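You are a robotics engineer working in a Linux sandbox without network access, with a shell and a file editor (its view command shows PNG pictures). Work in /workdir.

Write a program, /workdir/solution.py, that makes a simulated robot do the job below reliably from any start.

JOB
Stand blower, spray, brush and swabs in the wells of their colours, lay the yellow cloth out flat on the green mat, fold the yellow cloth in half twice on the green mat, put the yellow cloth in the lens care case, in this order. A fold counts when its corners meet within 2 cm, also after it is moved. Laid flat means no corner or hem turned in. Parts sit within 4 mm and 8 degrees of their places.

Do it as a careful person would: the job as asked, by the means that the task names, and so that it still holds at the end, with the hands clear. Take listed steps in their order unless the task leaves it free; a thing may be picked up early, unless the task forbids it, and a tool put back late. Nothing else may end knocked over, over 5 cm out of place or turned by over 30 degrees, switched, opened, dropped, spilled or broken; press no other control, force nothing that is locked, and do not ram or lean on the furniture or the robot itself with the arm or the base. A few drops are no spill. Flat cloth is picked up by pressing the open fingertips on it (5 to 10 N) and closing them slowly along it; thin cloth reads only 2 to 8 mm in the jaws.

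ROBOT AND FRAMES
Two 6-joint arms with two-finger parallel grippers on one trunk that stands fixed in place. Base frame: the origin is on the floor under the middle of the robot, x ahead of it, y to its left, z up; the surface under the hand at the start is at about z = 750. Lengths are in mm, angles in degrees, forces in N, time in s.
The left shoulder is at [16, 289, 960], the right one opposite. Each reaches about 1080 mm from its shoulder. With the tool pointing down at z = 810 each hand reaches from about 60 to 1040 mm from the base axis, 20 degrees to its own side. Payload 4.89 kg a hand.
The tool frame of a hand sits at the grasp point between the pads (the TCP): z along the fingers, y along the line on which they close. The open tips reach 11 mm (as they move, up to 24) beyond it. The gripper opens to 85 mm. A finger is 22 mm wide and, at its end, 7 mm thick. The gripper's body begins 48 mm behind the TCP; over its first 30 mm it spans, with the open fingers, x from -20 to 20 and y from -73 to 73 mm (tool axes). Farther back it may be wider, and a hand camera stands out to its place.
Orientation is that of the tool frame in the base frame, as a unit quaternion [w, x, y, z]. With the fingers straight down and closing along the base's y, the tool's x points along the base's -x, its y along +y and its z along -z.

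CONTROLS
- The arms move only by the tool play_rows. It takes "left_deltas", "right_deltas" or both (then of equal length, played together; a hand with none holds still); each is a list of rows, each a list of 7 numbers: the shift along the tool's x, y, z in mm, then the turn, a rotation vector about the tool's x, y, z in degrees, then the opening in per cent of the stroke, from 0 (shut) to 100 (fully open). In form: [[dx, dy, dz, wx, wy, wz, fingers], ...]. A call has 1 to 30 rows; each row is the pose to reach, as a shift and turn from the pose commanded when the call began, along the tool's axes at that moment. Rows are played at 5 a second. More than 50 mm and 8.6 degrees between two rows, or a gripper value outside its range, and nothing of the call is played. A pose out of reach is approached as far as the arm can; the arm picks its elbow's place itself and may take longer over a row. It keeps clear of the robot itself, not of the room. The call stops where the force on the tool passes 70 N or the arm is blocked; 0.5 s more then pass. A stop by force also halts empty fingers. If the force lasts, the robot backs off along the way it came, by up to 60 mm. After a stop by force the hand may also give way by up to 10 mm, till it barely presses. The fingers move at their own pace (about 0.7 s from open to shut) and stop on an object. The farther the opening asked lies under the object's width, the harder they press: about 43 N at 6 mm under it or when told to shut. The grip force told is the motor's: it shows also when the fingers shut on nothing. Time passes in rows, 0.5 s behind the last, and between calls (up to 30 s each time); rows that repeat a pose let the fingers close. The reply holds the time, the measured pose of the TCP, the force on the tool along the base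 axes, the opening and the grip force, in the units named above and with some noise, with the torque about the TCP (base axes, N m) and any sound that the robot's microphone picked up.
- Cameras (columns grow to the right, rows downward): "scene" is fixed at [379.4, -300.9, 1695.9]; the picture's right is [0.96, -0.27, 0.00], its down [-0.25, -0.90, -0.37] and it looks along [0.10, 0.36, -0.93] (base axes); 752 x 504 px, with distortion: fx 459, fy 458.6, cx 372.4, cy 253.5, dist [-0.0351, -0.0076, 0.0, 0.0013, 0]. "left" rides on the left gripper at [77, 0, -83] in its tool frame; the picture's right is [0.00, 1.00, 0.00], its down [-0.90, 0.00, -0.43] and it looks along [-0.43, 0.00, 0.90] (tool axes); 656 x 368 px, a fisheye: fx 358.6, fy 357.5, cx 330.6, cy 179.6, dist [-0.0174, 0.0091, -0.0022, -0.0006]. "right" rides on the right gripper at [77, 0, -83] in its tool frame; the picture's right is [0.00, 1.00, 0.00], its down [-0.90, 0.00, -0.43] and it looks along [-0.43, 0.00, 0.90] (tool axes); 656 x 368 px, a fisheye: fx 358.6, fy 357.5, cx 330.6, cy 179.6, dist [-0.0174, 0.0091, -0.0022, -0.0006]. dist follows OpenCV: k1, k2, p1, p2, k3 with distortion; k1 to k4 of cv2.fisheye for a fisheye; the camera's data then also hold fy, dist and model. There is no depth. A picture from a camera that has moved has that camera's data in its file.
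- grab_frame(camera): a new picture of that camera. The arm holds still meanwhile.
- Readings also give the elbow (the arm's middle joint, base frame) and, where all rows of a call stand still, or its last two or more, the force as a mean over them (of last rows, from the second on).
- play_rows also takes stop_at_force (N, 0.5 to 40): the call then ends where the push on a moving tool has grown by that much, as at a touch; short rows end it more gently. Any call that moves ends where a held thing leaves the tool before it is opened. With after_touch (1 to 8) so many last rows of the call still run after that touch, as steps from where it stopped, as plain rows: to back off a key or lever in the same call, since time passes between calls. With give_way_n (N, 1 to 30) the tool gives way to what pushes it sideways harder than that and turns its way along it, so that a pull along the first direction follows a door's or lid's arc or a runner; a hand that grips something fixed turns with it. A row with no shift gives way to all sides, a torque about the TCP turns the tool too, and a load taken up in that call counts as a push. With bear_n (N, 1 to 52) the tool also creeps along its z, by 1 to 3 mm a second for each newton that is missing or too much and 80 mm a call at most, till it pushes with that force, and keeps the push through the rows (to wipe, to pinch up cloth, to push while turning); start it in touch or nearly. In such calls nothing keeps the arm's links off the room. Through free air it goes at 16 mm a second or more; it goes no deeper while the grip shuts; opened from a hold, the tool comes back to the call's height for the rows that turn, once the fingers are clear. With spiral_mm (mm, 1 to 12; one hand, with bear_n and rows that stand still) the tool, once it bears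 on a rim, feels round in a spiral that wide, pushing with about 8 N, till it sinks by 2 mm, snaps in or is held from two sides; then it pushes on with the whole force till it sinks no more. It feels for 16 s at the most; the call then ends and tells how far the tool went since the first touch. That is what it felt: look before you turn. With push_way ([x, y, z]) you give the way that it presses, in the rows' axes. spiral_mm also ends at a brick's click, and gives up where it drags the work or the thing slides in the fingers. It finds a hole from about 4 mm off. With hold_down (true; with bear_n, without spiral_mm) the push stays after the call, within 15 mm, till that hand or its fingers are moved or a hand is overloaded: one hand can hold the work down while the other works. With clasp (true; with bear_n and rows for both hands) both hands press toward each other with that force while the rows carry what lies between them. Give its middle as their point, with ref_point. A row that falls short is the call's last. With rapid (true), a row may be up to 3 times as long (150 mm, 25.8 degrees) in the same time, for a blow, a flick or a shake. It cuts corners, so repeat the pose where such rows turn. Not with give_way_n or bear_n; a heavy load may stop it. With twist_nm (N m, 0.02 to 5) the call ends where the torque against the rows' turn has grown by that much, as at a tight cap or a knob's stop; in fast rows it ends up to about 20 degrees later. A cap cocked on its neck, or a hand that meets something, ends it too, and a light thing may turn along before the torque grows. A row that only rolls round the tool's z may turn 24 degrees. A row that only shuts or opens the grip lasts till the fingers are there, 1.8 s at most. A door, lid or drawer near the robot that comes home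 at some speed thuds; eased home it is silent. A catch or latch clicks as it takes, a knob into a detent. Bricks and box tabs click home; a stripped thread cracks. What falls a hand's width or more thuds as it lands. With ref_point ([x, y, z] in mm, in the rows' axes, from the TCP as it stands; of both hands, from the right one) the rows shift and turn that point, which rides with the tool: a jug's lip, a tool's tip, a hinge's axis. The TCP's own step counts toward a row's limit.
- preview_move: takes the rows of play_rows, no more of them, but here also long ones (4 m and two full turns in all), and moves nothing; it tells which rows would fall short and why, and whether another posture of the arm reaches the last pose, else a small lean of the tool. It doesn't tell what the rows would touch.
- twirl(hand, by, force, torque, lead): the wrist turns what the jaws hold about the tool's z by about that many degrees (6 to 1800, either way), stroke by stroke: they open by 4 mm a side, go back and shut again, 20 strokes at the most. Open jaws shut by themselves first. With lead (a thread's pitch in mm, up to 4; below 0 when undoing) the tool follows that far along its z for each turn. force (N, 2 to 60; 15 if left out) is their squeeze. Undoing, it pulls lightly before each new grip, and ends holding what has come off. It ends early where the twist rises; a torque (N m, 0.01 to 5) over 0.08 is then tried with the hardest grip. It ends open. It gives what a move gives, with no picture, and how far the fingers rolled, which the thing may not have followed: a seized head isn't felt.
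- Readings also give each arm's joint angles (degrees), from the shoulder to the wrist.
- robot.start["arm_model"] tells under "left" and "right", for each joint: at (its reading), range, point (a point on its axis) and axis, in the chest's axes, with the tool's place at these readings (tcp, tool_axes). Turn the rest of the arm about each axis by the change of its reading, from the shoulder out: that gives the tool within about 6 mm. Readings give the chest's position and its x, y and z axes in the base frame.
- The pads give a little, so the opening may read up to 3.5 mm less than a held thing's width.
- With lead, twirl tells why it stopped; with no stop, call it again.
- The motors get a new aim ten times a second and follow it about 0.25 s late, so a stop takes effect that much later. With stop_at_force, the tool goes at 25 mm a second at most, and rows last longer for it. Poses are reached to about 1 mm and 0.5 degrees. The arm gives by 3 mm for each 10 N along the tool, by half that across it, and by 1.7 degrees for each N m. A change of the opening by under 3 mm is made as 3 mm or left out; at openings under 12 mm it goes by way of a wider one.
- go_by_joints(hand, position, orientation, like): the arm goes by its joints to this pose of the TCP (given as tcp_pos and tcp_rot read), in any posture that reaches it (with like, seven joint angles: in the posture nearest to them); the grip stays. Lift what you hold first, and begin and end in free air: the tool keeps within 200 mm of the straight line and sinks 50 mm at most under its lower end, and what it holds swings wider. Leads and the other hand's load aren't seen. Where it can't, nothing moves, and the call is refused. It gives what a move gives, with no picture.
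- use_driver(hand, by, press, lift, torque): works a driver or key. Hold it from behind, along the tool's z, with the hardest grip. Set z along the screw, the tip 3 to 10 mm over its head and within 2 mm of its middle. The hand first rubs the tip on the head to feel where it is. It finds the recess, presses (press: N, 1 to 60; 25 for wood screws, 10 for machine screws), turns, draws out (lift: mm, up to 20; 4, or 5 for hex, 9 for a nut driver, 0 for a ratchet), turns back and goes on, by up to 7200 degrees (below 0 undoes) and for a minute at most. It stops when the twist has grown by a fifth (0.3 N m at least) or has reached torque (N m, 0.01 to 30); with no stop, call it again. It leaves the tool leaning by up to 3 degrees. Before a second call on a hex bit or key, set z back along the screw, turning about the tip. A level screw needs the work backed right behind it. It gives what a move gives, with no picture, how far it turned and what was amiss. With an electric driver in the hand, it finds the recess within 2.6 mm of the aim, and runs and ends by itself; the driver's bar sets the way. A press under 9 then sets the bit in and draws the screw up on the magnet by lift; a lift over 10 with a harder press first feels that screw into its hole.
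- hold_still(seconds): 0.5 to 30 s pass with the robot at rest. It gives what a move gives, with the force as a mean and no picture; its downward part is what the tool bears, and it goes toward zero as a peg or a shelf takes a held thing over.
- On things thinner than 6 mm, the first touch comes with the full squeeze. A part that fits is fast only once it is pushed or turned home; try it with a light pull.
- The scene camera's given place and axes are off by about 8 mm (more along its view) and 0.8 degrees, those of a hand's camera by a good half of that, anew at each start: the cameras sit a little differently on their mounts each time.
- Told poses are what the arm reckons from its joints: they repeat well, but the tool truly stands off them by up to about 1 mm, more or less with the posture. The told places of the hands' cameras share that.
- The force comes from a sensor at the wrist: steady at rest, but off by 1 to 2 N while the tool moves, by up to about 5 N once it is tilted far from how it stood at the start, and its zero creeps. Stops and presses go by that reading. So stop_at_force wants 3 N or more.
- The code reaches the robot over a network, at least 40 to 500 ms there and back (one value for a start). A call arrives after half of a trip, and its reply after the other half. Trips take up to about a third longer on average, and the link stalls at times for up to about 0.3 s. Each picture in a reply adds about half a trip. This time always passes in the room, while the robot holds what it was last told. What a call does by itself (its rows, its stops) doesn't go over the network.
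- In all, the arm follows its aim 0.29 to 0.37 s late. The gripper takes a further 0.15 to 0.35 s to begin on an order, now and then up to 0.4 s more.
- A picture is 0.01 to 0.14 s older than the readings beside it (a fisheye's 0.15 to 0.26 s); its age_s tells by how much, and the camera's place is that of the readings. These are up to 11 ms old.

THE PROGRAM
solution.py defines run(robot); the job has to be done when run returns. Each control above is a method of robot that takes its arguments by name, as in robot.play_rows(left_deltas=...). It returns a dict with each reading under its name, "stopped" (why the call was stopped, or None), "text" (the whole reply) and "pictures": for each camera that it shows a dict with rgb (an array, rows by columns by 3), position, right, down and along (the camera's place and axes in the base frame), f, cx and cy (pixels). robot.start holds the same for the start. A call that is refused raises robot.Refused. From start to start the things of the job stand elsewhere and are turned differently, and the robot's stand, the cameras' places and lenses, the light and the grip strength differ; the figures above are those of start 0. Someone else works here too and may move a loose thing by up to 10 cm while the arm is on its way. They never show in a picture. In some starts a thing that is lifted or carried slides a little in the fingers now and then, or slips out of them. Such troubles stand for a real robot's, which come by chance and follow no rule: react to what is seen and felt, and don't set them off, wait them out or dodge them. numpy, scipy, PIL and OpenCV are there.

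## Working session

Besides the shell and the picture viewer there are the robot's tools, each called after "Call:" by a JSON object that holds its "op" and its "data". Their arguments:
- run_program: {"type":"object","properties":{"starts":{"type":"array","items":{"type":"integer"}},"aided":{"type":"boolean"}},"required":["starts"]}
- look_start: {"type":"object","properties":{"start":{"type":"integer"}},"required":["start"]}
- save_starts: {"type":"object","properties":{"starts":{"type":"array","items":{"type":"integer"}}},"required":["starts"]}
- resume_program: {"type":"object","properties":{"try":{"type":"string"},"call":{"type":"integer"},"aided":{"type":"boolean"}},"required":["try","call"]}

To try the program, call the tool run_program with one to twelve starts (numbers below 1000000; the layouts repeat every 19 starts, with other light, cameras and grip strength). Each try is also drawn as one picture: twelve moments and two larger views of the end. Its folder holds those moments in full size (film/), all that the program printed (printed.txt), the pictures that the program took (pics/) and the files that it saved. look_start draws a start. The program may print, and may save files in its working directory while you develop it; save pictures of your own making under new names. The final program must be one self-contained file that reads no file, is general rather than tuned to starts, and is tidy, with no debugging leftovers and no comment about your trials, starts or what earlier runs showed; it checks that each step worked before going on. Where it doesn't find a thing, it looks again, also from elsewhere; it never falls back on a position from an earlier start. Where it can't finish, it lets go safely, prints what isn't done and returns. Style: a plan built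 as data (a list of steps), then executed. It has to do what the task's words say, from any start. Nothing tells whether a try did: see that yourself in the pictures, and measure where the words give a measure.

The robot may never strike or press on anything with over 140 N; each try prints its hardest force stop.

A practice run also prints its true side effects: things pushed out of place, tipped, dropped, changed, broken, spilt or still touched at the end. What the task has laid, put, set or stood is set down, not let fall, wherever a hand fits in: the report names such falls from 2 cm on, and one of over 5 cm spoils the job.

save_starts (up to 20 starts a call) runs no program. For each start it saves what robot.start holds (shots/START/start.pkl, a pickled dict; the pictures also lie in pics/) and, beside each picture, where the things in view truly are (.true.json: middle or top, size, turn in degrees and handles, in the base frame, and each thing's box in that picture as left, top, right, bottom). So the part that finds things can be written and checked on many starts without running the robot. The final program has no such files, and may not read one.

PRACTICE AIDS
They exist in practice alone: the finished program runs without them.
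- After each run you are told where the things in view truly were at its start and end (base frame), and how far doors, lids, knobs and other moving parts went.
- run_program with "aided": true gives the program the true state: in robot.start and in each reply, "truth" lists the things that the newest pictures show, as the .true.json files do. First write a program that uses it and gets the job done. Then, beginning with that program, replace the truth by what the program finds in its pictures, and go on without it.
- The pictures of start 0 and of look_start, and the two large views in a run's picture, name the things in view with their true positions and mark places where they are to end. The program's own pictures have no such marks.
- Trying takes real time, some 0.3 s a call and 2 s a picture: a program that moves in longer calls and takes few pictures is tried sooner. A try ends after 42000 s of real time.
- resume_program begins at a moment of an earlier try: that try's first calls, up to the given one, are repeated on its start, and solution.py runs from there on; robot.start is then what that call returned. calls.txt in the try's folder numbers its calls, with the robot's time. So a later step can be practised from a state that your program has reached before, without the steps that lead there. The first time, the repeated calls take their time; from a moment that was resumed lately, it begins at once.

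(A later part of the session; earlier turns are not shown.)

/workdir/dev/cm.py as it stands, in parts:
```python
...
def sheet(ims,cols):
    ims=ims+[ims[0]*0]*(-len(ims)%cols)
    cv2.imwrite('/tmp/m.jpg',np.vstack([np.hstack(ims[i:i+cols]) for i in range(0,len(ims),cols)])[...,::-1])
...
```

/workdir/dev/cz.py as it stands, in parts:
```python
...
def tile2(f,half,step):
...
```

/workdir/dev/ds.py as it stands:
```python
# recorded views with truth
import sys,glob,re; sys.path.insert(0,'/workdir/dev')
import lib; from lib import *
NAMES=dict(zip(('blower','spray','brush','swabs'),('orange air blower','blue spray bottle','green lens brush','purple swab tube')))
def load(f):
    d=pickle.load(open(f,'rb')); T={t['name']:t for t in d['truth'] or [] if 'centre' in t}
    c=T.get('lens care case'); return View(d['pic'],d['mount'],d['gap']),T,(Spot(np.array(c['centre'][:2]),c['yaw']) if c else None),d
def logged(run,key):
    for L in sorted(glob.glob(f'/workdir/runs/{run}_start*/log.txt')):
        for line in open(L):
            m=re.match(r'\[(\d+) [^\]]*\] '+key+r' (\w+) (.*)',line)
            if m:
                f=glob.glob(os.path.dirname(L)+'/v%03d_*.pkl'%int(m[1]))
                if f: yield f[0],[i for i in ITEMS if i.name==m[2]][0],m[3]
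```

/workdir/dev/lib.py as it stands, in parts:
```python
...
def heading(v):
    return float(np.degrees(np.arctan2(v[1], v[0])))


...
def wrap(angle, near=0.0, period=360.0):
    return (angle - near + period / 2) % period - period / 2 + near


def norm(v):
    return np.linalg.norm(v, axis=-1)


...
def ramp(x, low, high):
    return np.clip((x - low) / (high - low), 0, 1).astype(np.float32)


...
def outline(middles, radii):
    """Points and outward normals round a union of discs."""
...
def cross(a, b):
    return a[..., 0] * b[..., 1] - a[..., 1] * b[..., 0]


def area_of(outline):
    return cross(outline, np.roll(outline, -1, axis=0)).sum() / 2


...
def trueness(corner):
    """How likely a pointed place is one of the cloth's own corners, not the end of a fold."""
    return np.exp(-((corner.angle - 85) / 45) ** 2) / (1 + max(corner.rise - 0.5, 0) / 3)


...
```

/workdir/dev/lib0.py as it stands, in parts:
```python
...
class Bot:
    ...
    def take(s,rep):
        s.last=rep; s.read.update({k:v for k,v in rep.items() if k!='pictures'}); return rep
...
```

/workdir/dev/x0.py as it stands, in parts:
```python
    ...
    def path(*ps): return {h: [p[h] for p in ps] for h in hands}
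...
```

```bash
cd /workdir/dev; cat > /tmp/hf.py <<'EOF'
import sys; sys.path.insert(0,'/workdir/dev')
from ds import *
D=pickle.load(open('/tmp/hems.pkl','rb')); rows=[]
for n,d in enumerate(D):
    c=d['cloth']; T=d['true'][:,:2]; N=len(c.outline)
    g=np.log(cv2.GaussianBlur(d['rgb'][...,1].astype(np.float32),(0,0),2)+5); ins=np.zeros(g.shape,np.uint8); cv2.fillPoly(ins,[np.int32((c.outline-d['origin'])[:,::-1])],1)
    ins=ndimage.binary_erosion(ins,iterations=6); gr=np.hypot(*np.gradient(g))*ins
    xy=d['origin']+np.stack(np.mgrid[:len(g),:len(g)],-1)
    def rough(k):
        m=ins&(norm(xy-k.tip)<45); return min(gr[m].mean()*100,2) if m.any() else 2
    R={k.index:rough(k) for k in c.corners}
    for a,b in itertools.permutations(c.corners,2):
        ch=b.tip-a.tip; L=norm(ch)
        if L>260 or L<140: continue
        be=c.outline.take(a.index+np.arange((b.index-a.index)%N),axis=0,mode='wrap')
        if len(be)<40: continue
        sk=[wrap(a.inward-heading(ch)-45),wrap(b.inward-heading(ch)-135)]
        st=np.diff(be[5:-5:6],axis=0); tr=np.degrees(np.arctan2(cross(st[:-1],st[1:]),(st[:-1]*st[1:]).sum(1)))
        da,db=norm(T-a.tip),norm(T-b.tip); i,j=da.argmin(),db.argmin(); adj=(i-j)%2==1
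        q=adj*np.exp(-(da[i]/40)**2-(db[j]/40)**2)
        old=trueness(a)+trueness(b)+ramp(L,150,240)+ramp(L,228,240)/2-4*max(area_of(be),0)/c.area-np.abs(sk).sum()/120
        F=[trueness(a)+trueness(b),ramp(L,150,240),ramp(L,228,240),max(area_of(be),0)/c.area,np.abs(sk).sum()/120,min(np.abs(tr).sum(),400)/200,min(-tr[tr<0].sum(),200)/100,R[a.index]+R[b.index]]
        rows.append((n,q,old,adj,F))
pickle.dump(rows,open('/tmp/rows.pkl','wb'))
EOF
cat > /tmp/hg.py <<'EOF'
import sys; sys.path.insert(0,'/workdir/dev')
from ds import *
D=pickle.load(open('/tmp/hems.pkl','rb')); rows=pickle.load(open('/tmp/rows.pkl','rb'))
n=np.array([r[0] for r in rows]); q=np.array([r[1] for r in rows],float); old=np.array([r[2] for r in rows]); adj=np.array([r[3] for r in rows]); F=np.array([r[4] for r in rows],float)
groups=[np.flatnonzero(n==k) for k in np.unique(n)]; heap=[D[n[g[0]]]['open']<0.62 for g in groups]
def ev(s,tag):
    for name,sel in (('heap',True),('open',False)):
        G=[g for g,h in zip(groups,heap) if h==sel]; p=np.array([g[s[g].argmax()] for g in G]); print(tag,name,len(G),'q %.2f'%q[p].mean(),'best %.2f'%np.mean([q[g].max() for g in G]),'adj %.2f'%adj[p].mean(),end=' | ')
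    print()
ev(old,'old')
def fit(cols):
    def loss(w):
        s=F[:,cols]@w; return -np.mean([(np.exp(s[g]*2)/np.exp(s[g]*2).sum())@q[g] for g in groups])+0.003*w@w
    w=minimize(loss,np.zeros(len(cols))).x; ev(F[:,cols]@w,str(cols)+str(w.round(2)))
for cols in ([0,1,2,3,4],[0,1,2,3,4,5],[0,1,2,3,4,6],[0,1,2,3,4,7],[0,1,2,3,4,5,6,7],[0,1,4,5],[0,1,4,5,7],[0,1,4,6,7],[0,1,5]): fit(cols)
EOF
time python /tmp/hf.py; python /tmp/hg.py
```

```text
old heap 121 q 0.44 best 0.76 adj 0.64 | old open 148 q 0.94 best 0.99 adj 1.00 | 
[0, 1, 2, 3, 4][ 2.88 -0.11  0.14 -0.84 -1.53] heap 121 q 0.62 best 0.76 adj 0.88 | [0, 1, 2, 3, 4][ 2.88 -0.11  0.14 -0.84 -1.53] open 148 q 0.96 best 0.99 adj 1.00 | 
[0, 1, 2, 3, 4, 5][ 2.38  0.34  0.33 -0.41 -0.8  -1.56] heap 121 q 0.64 best 0.76 adj 0.97 | [0, 1, 2, 3, 4, 5][ 2.38  0.34  0.33 -0.41 -0.8  -1.56] open 148 q 0.94 best 0.99 adj 1.00 | 
[0, 1, 2, 3, 4, 6][ 2.4   0.29  0.29 -0.74 -1.35 -1.31] heap 121 q 0.64 best 0.76 adj 0.97 | [0, 1, 2, 3, 4, 6][ 2.4   0.29  0.29 -0.74 -1.35 -1.31] open 148 q 0.94 best 0.99 adj 1.00 | 
[0, 1, 2, 3, 4, 7][ 2.3   0.02  0.28 -0.85 -1.46 -1.08] heap 121 q 0.64 best 0.76 adj 0.94 | [0, 1, 2, 3, 4, 7][ 2.3   0.02  0.28 -0.85 -1.46 -1.08] open 148 q 0.94 best 0.99 adj 1.00 | 
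[0, 1, 2, 3, 4, 5, 6, 7][ 1.96  0.42  0.44 -0.45 -0.88 -1.26 -0.38 -0.78] heap 121 q 0.66 best 0.76 adj 1.00 | [0, 1, 2, 3, 4, 5, 6, 7][ 1.96  0.42  0.44 -0.45 -0.88 -1.26 -0.38 -0.78] open 148 q 0.94 best 0.99 adj 1.00 | 
[0, 1, 4, 5][ 2.36  0.58 -0.85 -1.58] heap 121 q 0.65 best 0.76 adj 0.98 | [0, 1, 4, 5][ 2.36  0.58 -0.85 -1.58] open 148 q 0.94 best 0.99 adj 1.00 | 
[0, 1, 4, 5, 7][ 1.97  0.69 -0.87 -1.49 -0.72] heap 121 q 0.66 best 0.76 adj 0.99 | [0, 1, 4, 5, 7][ 1.97  0.69 -0.87 -1.49 -0.72] open 148 q 0.94 best 0.99 adj 1.00 | 
[0, 1, 4, 6, 7][ 2.    0.62 -1.53 -1.24 -0.79] heap 121 q 0.66 best 0.76 adj 0.99 | [0, 1, 4, 6, 7][ 2.    0.62 -1.53 -1.24 -0.79] open 148 q 0.93 best 0.99 adj 1.00 | 
[0, 1, 5][ 2.46  0.58 -1.82] heap 121 q 0.65 best 0.76 adj 0.98 | [0, 1, 5][ 2.46  0.58 -1.82] open 148 q 0.94 best 0.99 adj 1.00 | 
real	0m7.889s
user	0m6.508s
sys	0m1.064s
```

```bash
cd /workdir/dev; python cz.py 5 150 0.8 024:152:-1 024:154:-1 2>/dev/null; python - <<'EOF'
import sys; sys.path.insert(0,'/workdir/dev')
from cz import *
fs=[f'/workdir/runs/024_start{s}/v{n}_right.pkl' for s,n in ((152,204),(154,212),(157,163),(156,169),(164,203),(155,314),(159,240),(170,178),(168,245),(153,223),(152,182),(152,196),(162,255),(162,311),(168,220))]
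sheet([tile2(f,145,0.8) for f in fs],5)
EOF
cd ..; for p in 152:204 154:212 157:163 156:169 164:203 155:314 159:240 170:178 168:245 153:223 152:182 152:196 162:255 162:311 168:220; do grep "^\[${p#*:} .*outline" runs/024_start${p%:*}/log.txt | sed "s/^.*outline/$p/" | cut -c1-220; done
```

```text
152:204 area 1.02 [535.81  43.38] [247.99 251.  ] 0.0 [([412, -75], 99, 0.5, 1), ([660, -81], 83, 0.7, 2), ([658, 167], 91, 0.6, 1), ([415, 167], 97, 1.0, 1)]
154:212 area 1.0 [599.45  47.77] [249.87 248.  ] -0.0 [([475, -73], 94, 1.4, 1), ([719, -74], 91, 1.3, 2), ([721, 168], 91, 0.4, 2), ([478, 171], 93, 1.2, 0)]
157:163 area 1.01 [639.22  45.92] [246.65 250.39] -0.85 [([515, -77], 86, 0.9, 1), ([756, -76], 100, 1.2, 1), ([762, 169], 90, 1.7, 0), ([520, 169], 92, 0.9, 0)]
156:169 area 0.99 [495.49  89.36] [244.87 249.75] 2.68 [([380, -40], 92, 2.2, 0), ([623, -21], 93, 0.8, 3), ([611, 217], 93, 3.6, 2), ([370, 208], 90, 2.3, 2)]
164:203 area 1.01 [541.96  95.55] [249.92 249.01] -0.04 [([419, -27], 94, 1.0, 1), ([663, -26], 94, 0.5, 0), ([668, 217], 85, 1.1, 8), ([420, 218], 95, 1.0, 0)]
155:314 area 0.95 [687.64  43.7 ] [243.19 247.01] -1.08 [([807, -79], 89, 0.8, 2), ([808, 162], 85, 0.9, 0), ([575, 168], 94, 0.8, 6), ([563, -70], 91, 0.9, 0)]
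159:240 area 0.96 [542.33  -4.17] [246.3 248.6] -1.37 [([416, -123], 90, 0.9, 2), ([661, -130], 90, 0.6, 1), ([665, 117], 83, 1.5, 4), ([435, 117], 83, 2.1, 8)]
170:178 area 0.97 [490.85 142.91] [247.55 247.49] 0.32 [([375, 27], 107, 1.1, 3), ([607, 25], 77, 2.7, 1), ([614, 264], 89, 0.9, 1), ([366, 265], 89, 0.8, 1)]
168:245 area 0.97 [688.6   -1.25] [243.99 249.99] 0.0 [([582, -124], 123, 2.4, 8), ([810, -122], 93, 1.0, 0), ([802, 119], 96, 0.5, 6), ([579, 122], 85, 1.5, 11)]
153:223 area 0.97 [523.11  -5.8 ] [237.96 250.  ] 0.0 [([403, -130], 83, 1.3, 3), ([642, -130], 86, 0.6, 3), ([640, 117], 91, 0.8, 1), ([410, 118], 92, 1.2, 2)]
152:182 area 0.97 [564.77  47.69] [251.97 246.8 ] 0.0 [([444, -70], 99, 0.9, 2), ([689, -74], 62, 0.7, 3), ([679, 169], 87, 1.2, 3), ([443, 170], 96, 0.7, 1)]
152:196 area 0.97 [566.49  45.59] [252.04 247.71] -0.83 [([444, -72], 98, 0.7, 1), ([689, -75], 72, 0.8, 2), ([683, 165], 88, 1.9, 2), ([446, 169], 97, 0.6, 1)]
162:255 area 0.99 [665.14  -1.16] [249.69 246.79] -1.03 [([543, -122], 91, 0.8, 1), ([783, -119], 102, 1.3, 2), ([788, 113], 103, 1.2, 7), ([545, 123], 91, 0.9, 3)]
162:311 area 1.0 [665.88   2.2 ] [248. 250.] 0.0 [([544, -122], 92, 0.5, 0), ([784, -122], 89, 1.2, 3), ([761, 127], 137, 0.8, 28), ([543, 126], 88, 1.0, 2)]
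168:220 area 0.97 [668.97  -1.  ] [246.07 250.  ] 0.0 [([561, -124], 114, 1.9, 10), ([788, -122], 95, 1.6, 1), ([790, 122], 92, 0.6, 3), ([566, 120], 99, 0.9, 4)]
```

View /tmp/m.jpg

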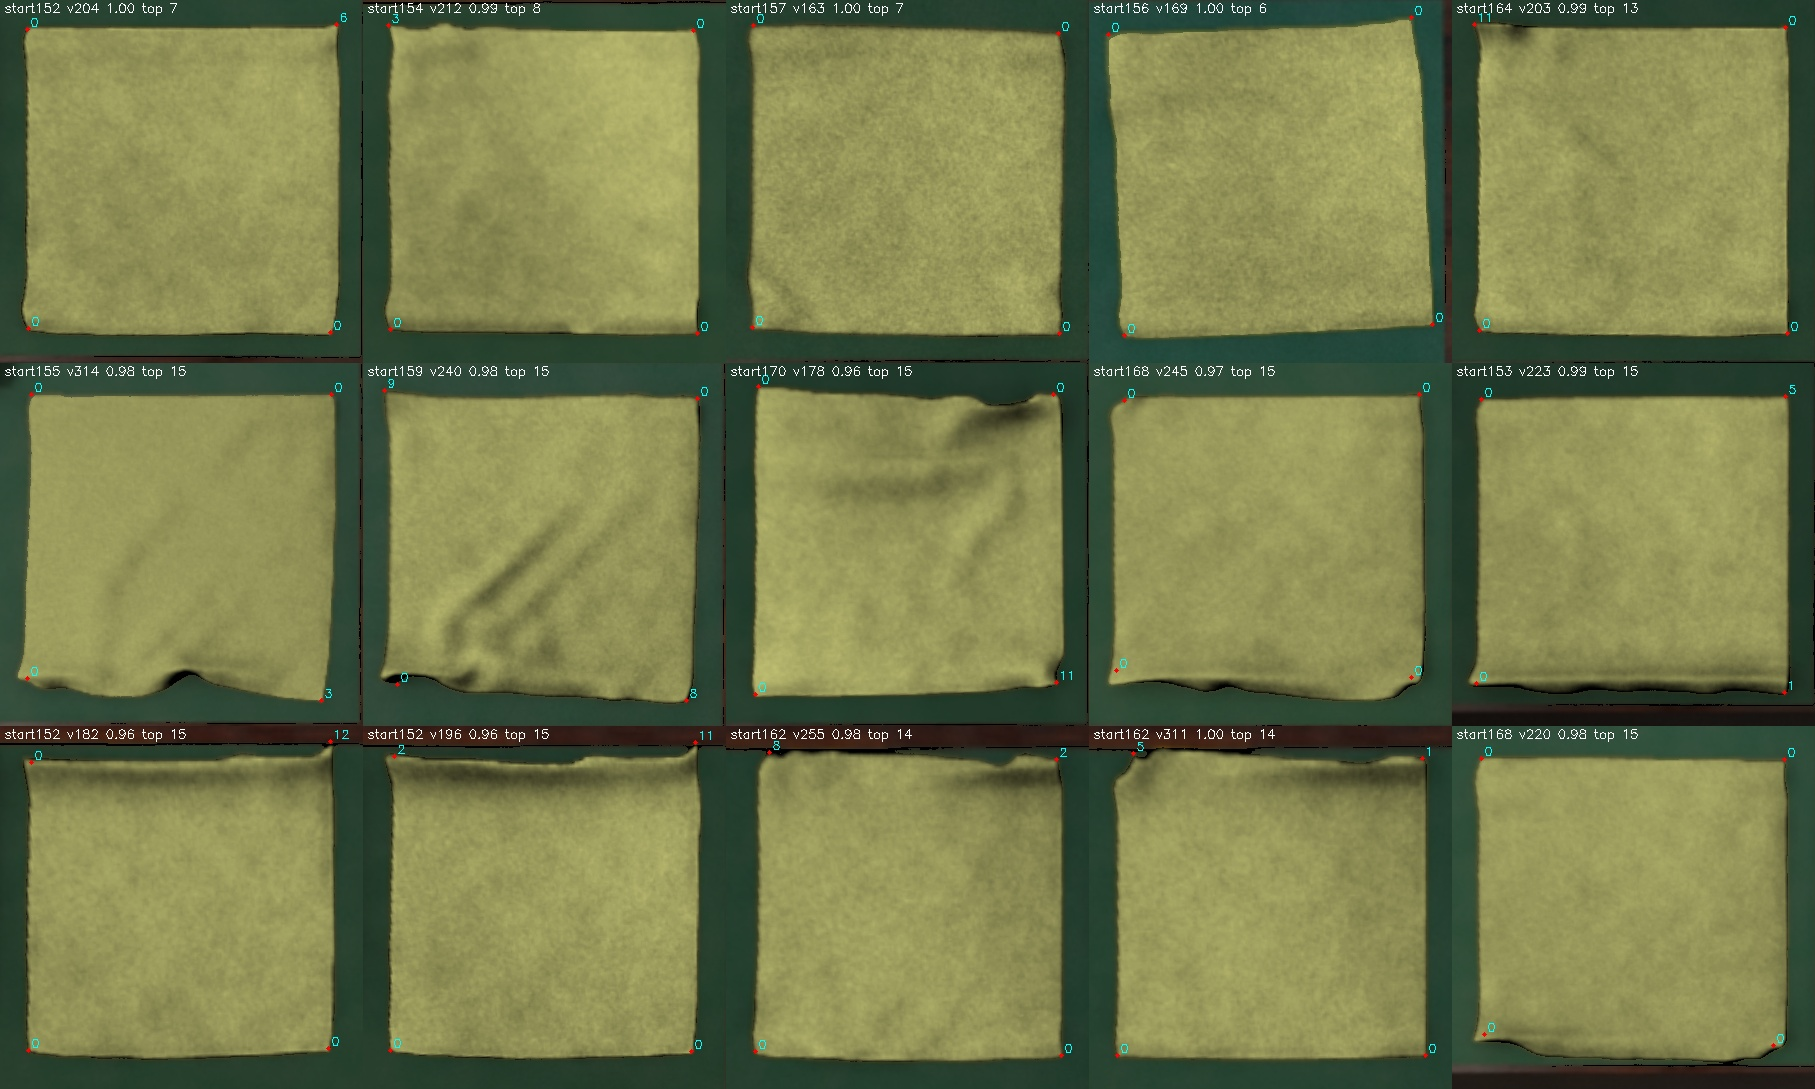

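```bash
cd /workdir; sed -n 330,608p dev/src/40_items.py
```

```text
        bench.case = case
        height = WELL_TOP_Z + 9 + item.grip_height + max(slide - 2, 0)
        if lower_into(rig, hand, seated._replace(pos=at(on_case(case, item.well), height))):
            let_go(bench, hand, item)
            return True
        rig.go(hand, rig.changed(hand, 30), step=15)
        break
    set_down(bench, hand, item)
    return False


def stands_in_well(bench, hand, item):
    """Looks at a well from its side, and from another side if that shows something amiss."""
    rig = bench.rig
    for side in (-1, 1):
        well = on_case(bench.case, item.well)
        pose = camera_over(well + unit(bench.case.angle + 90) * side * 120, 1010,
                           rig.yaws(hand, well, bench.case.angle)[0], 50)
        view = bench.look(hand, bench.within_reach(hand, pose))
        case = locate_case(bench, hand, view)
        if stands_at(view, item, at(on_case(case, item.well), CASE_FLOOR_Z), case, 6.5):
            return True
    return False


def stand_item(bench, item):
    rig = bench.rig
    for _ in range(ITEM_TRIES):
        try:
            if item.name not in bench.loose and not set_upright(bench, item):
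                continue
            above = Pose(at(bench.loose[item.name], CLEAR_Z), 0.0, OPEN)
            takers = [hand for hand in HANDS[::-1] if rig.reaches(hand, above, 20)]
            if not takers:
                raise Trouble(f'the {item.name} is out of reach')
            hand = next((h for h in takers if well_poses(bench, h, item)), takers[0])
            bench.park(other(hand))
            poses = well_poses(bench, hand, item)
            if (pick_item(bench, hand, item, poses[0].yaw if poses else rig.aim[hand].yaw)
                    and put_in_well(bench, hand, item) and stands_in_well(bench, hand, item)):
                bench.stood.append(item)
                return
        except (Slipped, Blocked) as mishap:
            note('MISHAP', mishap)
            bench.loose.pop(item.name, None)
            clear_hands(bench)
    raise Trouble(f'the {item.name} does not stand in its well')


def check_items(bench):
    """Stands again what no longer stands properly in its well."""
    bench.park('right')
    row = on_case(bench.case, (0, -60))
    view = bench.look('left', bench.within_reach('left', camera_over(row, 1080, bench.rig.yaws('left', row, bench.case.angle)[0], 80)))
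    case = locate_case(bench, 'left', view)
    for item in list(bench.stood):
        if not stands_at(view, item, at(on_case(case, item.well), CASE_FLOOR_Z), case, 6.5):
            bench.park('right')
            if not stands_in_well(bench, 'left', item):
                bench.stood.remove(item)
                stand_item(bench, item)


def clear_hands(bench):
    """After a mishap: opens the hands where they are and draws them back, up and apart."""
    rig, bench.busy = bench.rig, None
    for hand in HANDS:
        rig.sync(hand)
        for move in (lambda: rig.changed(hand, gap=min(rig.width(hand) + 30, OPEN)), lambda: backed(rig.aim[hand], 40),
                     lambda: rig.changed(hand, pos=rig.aim[hand].pos + [0, OUTWARD[hand] * 25, 60])):
            with contextlib.suppress(Slipped, Blocked):
                rig.go(hand, move(), step=20, hold=1)


# ---------------------------------------------------------------- fallen items

def sight_item(bench, item, near=None):
    """How an item lies or stands, from two close views of each patch of its colour in turn."""
    if near is None:
        views = bench.overview()
        bench.case = find_case(views, bench.case.middle, 130) or bench.case
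        places = paint_places(views, item, bench.case, bench.mat.middle)
    for place in [near] if near is not None else places[:5]:
        hand = nearest_hand(bench, place)
        if bench.rig.reaches(hand, Pose(at(place, CLEAR_Z), 0.0, OPEN)):
            bench.park(other(hand))
            sight = fit_item([bench.look_at(hand, place + [0, side], 1000) for side in (-75, 75)], item, place, bench.case)
            if sight:
                return sight
    return None if near is None else sight_item(bench, item)


def grip_on(bench, item, sight, yaw, lean):
    """The pose that has the fingertips round an item's body, leaning toward its foot and clear of the ground."""
    pose = Pose(None, yaw, item.width + 20, -unit(heading(sight.axis)) * lean)
    way = rotation(pose).apply([0, 0, 1])
    tips = sight.foot + sight.axis * (item.grip_height - 23) + way * 13 * norm(np.cross(way, sight.axis))
    lowest = (CASE_FLOOR_Z + 2 if in_case(bench, tips[:2]) else MAT_Z) + 2 + 11 * unit(lean)[1]
    return pose._replace(pos=tips - way * (max(lowest - tips[2], 0) / -way[2] + 23))


def erecting(bench, hand, item, sight):
    """The grip on a lying item, the pose in which it then stands on the same spot, and the room for both; or None."""
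    xy, way, tilt = (sight.foot + 30 * sight.axis)[:2], heading(sight.axis), tilt_of(sight.axis)
    for yaw in bench.rig.yaws(hand, xy, way, 360):
        grip = grip_on(bench, item, sight, yaw, min(tilt - 35, 55))
        stand = grip._replace(lean=grip.lean + unit(way) * tilt)
        foot = (rotation(stand) * rotation(grip).inv()).apply(sight.foot - grip.pos)
        stand = stand._replace(pos=at(xy, MAT_Z + 12) - foot, gap=item.width - 7)
        if all(bench.rig.reaches(hand, pose._replace(pos=at(pose.pos, z)), 25) for pose in (grip, stand) for z in (780, CLEAR_Z)):
            swept = xy + np.outer(np.linspace(-150, 120, 10), unit(way))
            beyond = box_distance(swept, bench.on_mat(-100, 0), MAT_SIZE + [200, 60], bench.mat.angle).max()
            return grip, stand, min(*(room_at(bench, item, p) - 75 for p in swept), -beyond)
    return None


def finger_rooms(bench, grip):
    """How far the left and the right finger of an upright hand are from the case's walls and wells."""
    rims = [np.linspace(a, b, 100) for a, b in CASE_WALLS] + [item.well + item.well_radius * CIRCLE for item in ITEMS]
    return [box_distance(on_case(bench.case, np.concatenate(rims)), grip.pos[:2] + unit(grip.yaw + side) * (grip.gap / 2 + 5),
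                         (22, 10), grip.yaw).min() for side in (90, -90)]


def roll_aside(bench, hand, item, sight, way):
    """Rolls a lying item along a heading under the fingertips; tells the place."""
    rig, body = bench.rig, sight.foot + 35 * sight.axis
    touch_down(rig, {hand: Pose(at(body[:2] + unit(way), CLEAR_Z), rig.yaws(hand, body, way)[0], 14.0)}, 3, body[2] + item.width / 2)
    rig.go(hand, rig.changed(hand, pos=rig.aim[hand].pos + at(unit(way) * 42, 0)), step=4, bear_n=3)
    rig.go(hand, rig.changed(hand, 60), step=20)
    return body[:2] + unit(way) * 25


def fetch(bench, item, sight):
    """Lays a lying item where there is room to stand it up, or rolls it to where it can be taken; tells the place."""
    rig, way = bench.rig, heading(sight.axis)
    options = []
    for hand, xy, goal in itertools.product(HANDS, mat_places(bench)[::3], range(-135, 136, 45)):
        plan = erecting(bench, hand, item, Sight(at(xy - 30 * unit(goal), MAT_Z + item.width / 2), at(unit(goal), 0)))
        for yaw in rig.yaws(hand, sight.foot, way) if plan else []:
            grip = grip_on(bench, item, sight, yaw, 0)
            laid = Pose(at(xy, grip.pos[2] + 8), yaw + wrap(goal - way), item.width - 7)
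            if all(rig.reaches(hand, pose._replace(pos=at(pose.pos, CLEAR_Z))) for pose in (grip, laid)):
                options.append((min(plan[2], 25) + min(hand_clearance(bench, grip.pos[:2], yaw, item), 10)
                                - 0.03 * abs(laid.yaw - yaw) - 0.02 * norm(laid.pos - grip.pos), hand, grip, laid))
    if not options:
        raise Trouble(f'the {item.name} lies out of reach')
    _, hand, grip, laid = max(options, key=lambda option: option[0])
    bench.park(other(hand))
    rig.go(hand, *rig.over(hand, backed(grip, 45), CLEAR_Z))
    left, right = finger_rooms(bench, grip)
    note('rooms', left, right)
    if min(left, right) < 1 or not seize(bench, hand, item, grip):
        return roll_aside(bench, hand, item, sight, grip.yaw + (90 if left > right else -90))
    way_there = np.linspace(grip.pos[:2], laid.pos[:2], 12)
    crowded = any(norm(way_there - place).min() < radius + 85 for place, radius, _ in obstacles(bench, item))
    rig.go(hand, *rig.over(hand, laid, CLEAR_Z if crowded else grip.pos[2] + 42), step=25)
    rig.go(hand, rig.changed(hand, -45), step=3, stop_at_force=4)
    let_go(bench, hand, item)
    return laid.pos[:2]


def set_upright(bench, item):
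    """Finds an item that is lost, has fallen or sits askew, and stands it on the mat; False if that fails."""
    rig, near = bench.rig, None
    for fetched in range(4):
        sight = sight_item(bench, item, near)
        if sight is None:
            return False
        xy, tilt = sight.foot[:2], tilt_of(sight.axis)
        note('SIGHT', sight, tilt)
        if tilt < 12 and not in_case(bench, xy):
            bench.loose[item.name] = xy
            return True
        if tilt < 50:
            hand = nearest_hand(bench, xy)
            bench.park(other(hand))
            grip = grip_on(bench, item, sight, grasp_yaw(bench, hand, item, xy, rig.yaws(hand, xy, bench.case.angle)[0]), tilt)
            rig.go(hand, *rig.over(hand, backed(grip, 65), CLEAR_Z))
            if not seize(bench, hand, item, grip):
                return False
            rig.go(hand, backed(rig.aim[hand], 30), backed(rig.aim[hand], 40)._replace(lean=(0.0, 0.0)), step=10)
            set_down(bench, hand, item)
            return True
        plans = [(hand, *plan) for hand in HANDS if (plan := erecting(bench, hand, item, sight))]
        hand, grip, stand, room = max(plans, key=lambda plan: plan[3], default=(None, None, None, -np.inf))
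        if room > -25 * min(fetched, 2) and not in_case(bench, xy):
            bench.park(other(hand))
            rig.go(hand, *rig.over(hand, backed(grip, 45), CLEAR_Z))
            if not seize(bench, hand, item, grip):
                return False
            rig.go(hand, rig.changed(hand, 22), stand._replace(pos=stand.pos + 8 * UP), stand, step=15)
            put_down(bench, hand, item)
            bench.loose[item.name] = (sight.foot + 30 * sight.axis)[:2]
            return True
        near = fetch(bench, item, sight)
    return False


# ---------------------------------------------------------------- making room on the mat

WORK_SIZE = MAT_SIZE + [40, -10]


def free_table(views, case, near):
    """A map of how far each place is from anything that lies on the table, the case apart."""
    plans = [Plan(view, near, 420, TABLE_Z, 3.0) for view in views]
    bare = np.any([(is_colour(p.rgb, 'wood') | is_colour(p.rgb, 'green')) & p.seen for p in plans], axis=0)
    bare |= box_distance(plans[0].xy, case.middle, CASE_SIZE, case.angle) < 18
    return plans[0], ndimage.distance_transform_edt(~ndimage.binary_opening(~bare, np.ones((4, 4)))) * 3.0


def slide_case(bench, goal):
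    """Takes the case by a wall of its tray and slides it to a place."""
    rig, hand = bench.rig, 'left'
    bench.park(other(hand))
    for attempt in range(5):
        case = locate_case(bench, hand)
        miss, turn = norm(goal.middle - case.middle), wrap(goal.angle - case.angle)
        if miss < 12 + 4 * attempt and abs(turn) < 6 + 3 * attempt:
            return
        grips = []
        for local, along in (((0, -136), 0), ((-98.5, -45), 90), ((98.5, -45), 90)):
            xy = on_case(case, local)
            for yaw in rig.yaws(hand, xy, case.angle + along):
                pose = Pose(at(xy, CASE_TOP_Z + 6), yaw, 24.0)
                end = Pose(at(on_case(goal, local), CASE_TOP_Z + 10), yaw + turn, 0.0)
                if all(rig.reaches(hand, p._replace(pos=at(p.pos, CLEAR_Z))) for p in (pose, end)):
                    grips.append((min(hand_clearance(bench, xy, yaw), 50) - 0.3 * xy[1] - 0.05 * abs(yaw), pose, end))
        if not grips or attempt == 4:
            break
        _, pose, end = max(grips, key=lambda grip: grip[0])
        with contextlib.suppress(Slipped, Blocked):
            rig.go(hand, *rig.over(hand, backed(pose, 26), CLEAR_Z))
            if not rig.go(hand, pose, step=5, stop_at_force=6):
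                rig.go(hand, pose._replace(gap=0.0), hold=1)
                if rig.width(hand) > 0.4:
                    rig.go(hand, rig.changed(hand, 4), hold=2)
                    rig.go(hand, between(rig.aim[hand], end, 0.03), between(rig.aim[hand], end, 0.97), end, step=8)
                    rig.go(hand, rig.changed(hand, -4), step=2)
        rig.go(hand, rig.changed(hand, gap=24.0))
        rig.go(hand, rig.changed(hand, 40))
    raise Trouble('the case could not be slid')


def make_room(bench):
    """Slides the case off the part of the mat that the cloth needs."""
    bench.park('right')
    view = bench.look_at('left', bench.case.middle + [30, 60], 1150)
    case = locate_case(bench, 'left', view)
    rim = np.concatenate([on_case(case, np.linspace(a, b, 25)) for a, b in CASE_WALLS[:4]])

    wells = on_case(case, [item.well for item in ITEMS])

    def overlap(shift):
        """How far the case is in the way of the cloth, or its items in the way of a hand's camera."""
        return max(0, *(-box_distance(points + shift, bench.mat.middle, WORK_SIZE + [0, 2 * more], bench.mat.angle).min()
                        for points, more in ((rim, 0), (wells, 78))))

    if overlap(np.zeros(2)) < 15:
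        return
    views = [view, bench.look_at('left', case.middle + [60, 140], 1120, -70), bench.rig.view('scene')]
    plan, room = free_table(views, case, case.middle + [0, 60])
    front = turned(rim - bench.mat.middle, -bench.mat.angle)[:, 0].min() + MAT_SIZE[0] / 2
    over_table = rim[turned(rim - bench.mat.middle, -bench.mat.angle)[:, 0] > 50 - MAT_SIZE[0] / 2]

    def cost(shift):
        tight = max(15 - min(plan.read(room, over_table + shift * [1, share]).min() for share in (0.5, 1)), 0)
        return norm(shift) + 6 * overlap(shift) + 30 * tight + 30 * max(min(front, 0) - front - shift[0], 0)

    shift = min(grid((60, 10), (110, 5)) + [-20, 110], key=cost)
    note('shift', shift, cost(shift))
    bench.case_home = bench.case_home or case
    slide_case(bench, Spot(case.middle + shift, case.angle))


def case_back(bench):
    if bench.case_home is not None:
        slide_case(bench, bench.case_home)
        bench.case_home = None
```

```bash
cd /workdir; sed -n 1,60p dev/src/20_vision.py; cat dev/e16.py | tail -45 | cut -c1-220
```

```text
# ---------------------------------------------------------------- colours

# Hue range (0 to 180, may wrap), least saturation, least brightness.
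COLOURS = {
    'wood': (170, 15, 45, 30),
    'orange': (5, 18, 120, 70),
    'yellow': (18, 36, 70, 45),
    'green': (40, 88, 70, 25),
    'blue': (98, 120, 80, 35),
    'purple': (128, 165, 70, 30),
}


def is_colour(rgb, name):
    low, high, saturation, brightness = COLOURS[name]
    h, s, v = cv2.split(cv2.cvtColor(rgb, cv2.COLOR_RGB2HSV))
    hue = (h >= low) & (h <= high) if low < high else (h >= low) | (h <= high)
    return hue & (s >= saturation) & (v >= brightness)


def ramp(x, low, high):
    return np.clip((x - low) / (high - low), 0, 1).astype(np.float32)


def likeness(rgb, name):
    """How much each pixel looks like the paint of an item or of its well, 0 to 1."""
    soft = cv2.GaussianBlur(rgb, (0, 0), 0.7)
    r, g, b = np.moveaxis(soft.astype(np.float32) + 4, -1, 0)
    top = np.maximum(np.maximum(r, g), b)
    colourless = ramp((top - np.minimum(np.minimum(r, g), b)) / top, 0.42, 0.25)
    if name == 'plain':
        return colourless
    if name == 'dark':
        return ramp(r / np.median(r), 0.75, 0.45)
    if name == 'orange':
        hue, wood = (g - b) / np.maximum(r - b, 1), is_colour(soft, 'wood')
        deep = ramp((g - b) / top, 0.15, 0.27) * ramp(g / b / np.percentile(np.append((g / b)[wood], 1.15), 25), 1.3, 1.75)
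        glaring = ramp(hue - np.percentile(np.append(hue[wood], 0.22), 25), 0.1, 0.15) * ramp(hue, 0.62, 0.55) * ramp(r, 175, 205)
        return np.maximum(is_colour(soft, name) * deep, glaring * ramp((r - b) / r, 0.3, 0.42))
    if name == 'green':
        return is_colour(soft, name) * ramp(b / g, 0.67, 0.57)
    return is_colour(soft, name).astype(np.float32)


def largest_patch(mask):
    labels, count = ndimage.label(mask)
    return labels == 1 + np.argmax(np.bincount(labels.ravel())[1:]) if count else mask


def climb(score, start, steps):
    """The nearest maximum of a score."""
    start = np.asarray(start, float)
    found = minimize(lambda x: -score(x), start, method='Nelder-Mead',
                     options={'initial_simplex': np.vstack([start, start + np.diag(steps)]),
                              'xatol': 0.03, 'fatol': 1e-4})
    return found.x, -found.fun


    begin = {h: rig.aim[h] for h in HANDS}; tips = {h: tip_of(begin[h]) for h in HANDS}
    def held(fwd, s, z, share=0.):
        return {'right': tips_at(Pose(None, a + 90 - 90 * share, 0.), tips['right'][:2] + across * fwd + along * s, MAT_Z + z, across * 50),
                'left': tips_at(begin['left'], tips['left'][:2] + across * fwd + along * s, MAT_Z + z, -along * lean2 * share)}
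    rig.move(together(held(0, 0, 40), held(45, 0, 140), held(45, -60, 140)), step=20, hold=3); spy(rig, 'right'); rig.view('scene'); ct('draped')
    rig.move(together(held(45, -50, 112), held(45, 50, 30, .7), held(45, 95, 16, 1.)), step=15, hold=1); spy(rig, 'right'); note('GAPS down', gaps(ct('down')))
    rig.go('left', rig.changed('left', gap=30.), hold=2); p = rig.aim['left']
    rig.go('left', p._replace(pos=p.pos - rotation(p).apply([0, 0, 40])), p._replace(pos=p.pos + at(across * 40 - along * 170, 130), lean=(0., 0.)), step=20)
    open_away(rig, 'right', across, 14., 30)
    see_cloth(b, b.on_mat(-40, 30)); note('GAPS fold2', gaps(ct('fold2')), b.cloth.size)
def packet_frame(b):
    p = b.cloth; c = np.array(truth('yellow cloth')['own_corners'])[:, :2].mean(0); a = p.angle
    return c, a, np.sign((p.middle - c) @ unit(a + 90))
def to_tray(b, over):
    rig, hand = b.rig, 'left'
    for _ in range(2):
        p = b.cloth; c, a, s = packet_frame(b); spot = c + unit(a + 90) * s * 42; miss = spot[0] - (table_edge(b) - over); note('OVER2', over - miss, 'angle', a)
        if miss < 3: break
        b.park('right'); contact = edge_along(p, p.middle, unit(a)); local = turned(contact - spot, -a); goal_a = b.mat.angle
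        goal = np.array([table_edge(b) - over + turned(local, goal_a)[0], contact[1] - miss * unit(a / 2)[1]])
        shove(b, {hand: contact}, a, {hand: goal}, goal_a, 64.)
        see_cloth(b, p.middle - [miss, 0]); note('GAPS pushed2', gaps(ct('pushed2')), b.cloth.size)
    save_state(b, 'edge2'); b.park('right'); c, a, s = packet_frame(b); spot = c + unit(a + 90) * s * 42; way = unit(a); bite = (table_edge(b) + 4 - spot[0]) / way[0]; note('BITE2', bite)
    face_grip(rig, hand, spot + way * bite, way, a - 90, 45); begin = rig.aim[hand]; t0 = tip_of(begin)[:2]
    rig.go(hand, *[tips_at(begin, t0 + way * f, MAT_Z + z, way * l) for f, z, l in ((5, 25, 45), (40, 80, 40), (85, 130, 35), (85, 230, 35))], step=20, hold=2)
    spy(rig, hand); rig.view('scene'); note('GAPS hang', gaps(ct('hang')), rig.width(hand))
    tray = on_case(b.case, TRAY_MIDDLE); psi = min((wrap(b.case.angle + k) for k in (0, 90, 180)), key=lambda x: abs(x - 15)); way = unit(psi); note('PSI', psi)
    def held(f, z): return tips_at(Pose(None, psi - 90, 0.), tray + way * f - unit(psi + 90) * s * 19, CASE_FLOOR_Z + z, way * 35)
    rig.go(hand, held(72, 227), step=30); rig.go(hand, held(72, 122), step=20, hold=3); spy(rig, hand); ct('over tray')
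    rig.go(hand, held(64, 100), held(-20, 32), held(-36, 20), step=12, hold=1); spy(rig, hand); note('GAPS laid', gaps(ct('laid')), rig.force(hand))
    open_away(rig, hand, way, 36., 10)
    view = b.look_at(hand, tray, 1050); note('GAPS tray', gaps(ct('tray')), 'tray', tray)
    oc = ct('before dab'); spot = oc[:, :2].mean(0) + way * 9 + unit(psi + 90) * s * 25
    touch_down(rig, {hand: Pose(at(spot, CLEAR_Z), psi - 90, 0.)}, 4, CASE_FLOOR_Z + 12); rig.go(hand, rig.changed(hand, 20), rig.changed(hand, 90), step=20)
    view = b.look_at(hand, tray, 1050); note('GAPS final', gaps(ct('final')))
def run(robot):
    b = Bench(Spy(robot)); rig = b.rig
    styles, kind, over, lean2 = TABLE[START]; V.update(air=12); note('V', TABLE[START])
    try:
        survey(b); make_room(b)
        if not flatten(b, styles.split()): note('NOT FLAT'); return
        save_state(b, 'flat'); drape(b); save_state(b, 'strip')
        (p3 if kind == 3 else p6)(b, over, lean2); save_state(b, 'packet')
        if b.cloth.size.max() < 175: to_tray(b, over)
    except Exception: note(traceback.format_exc()); print('exception')
```

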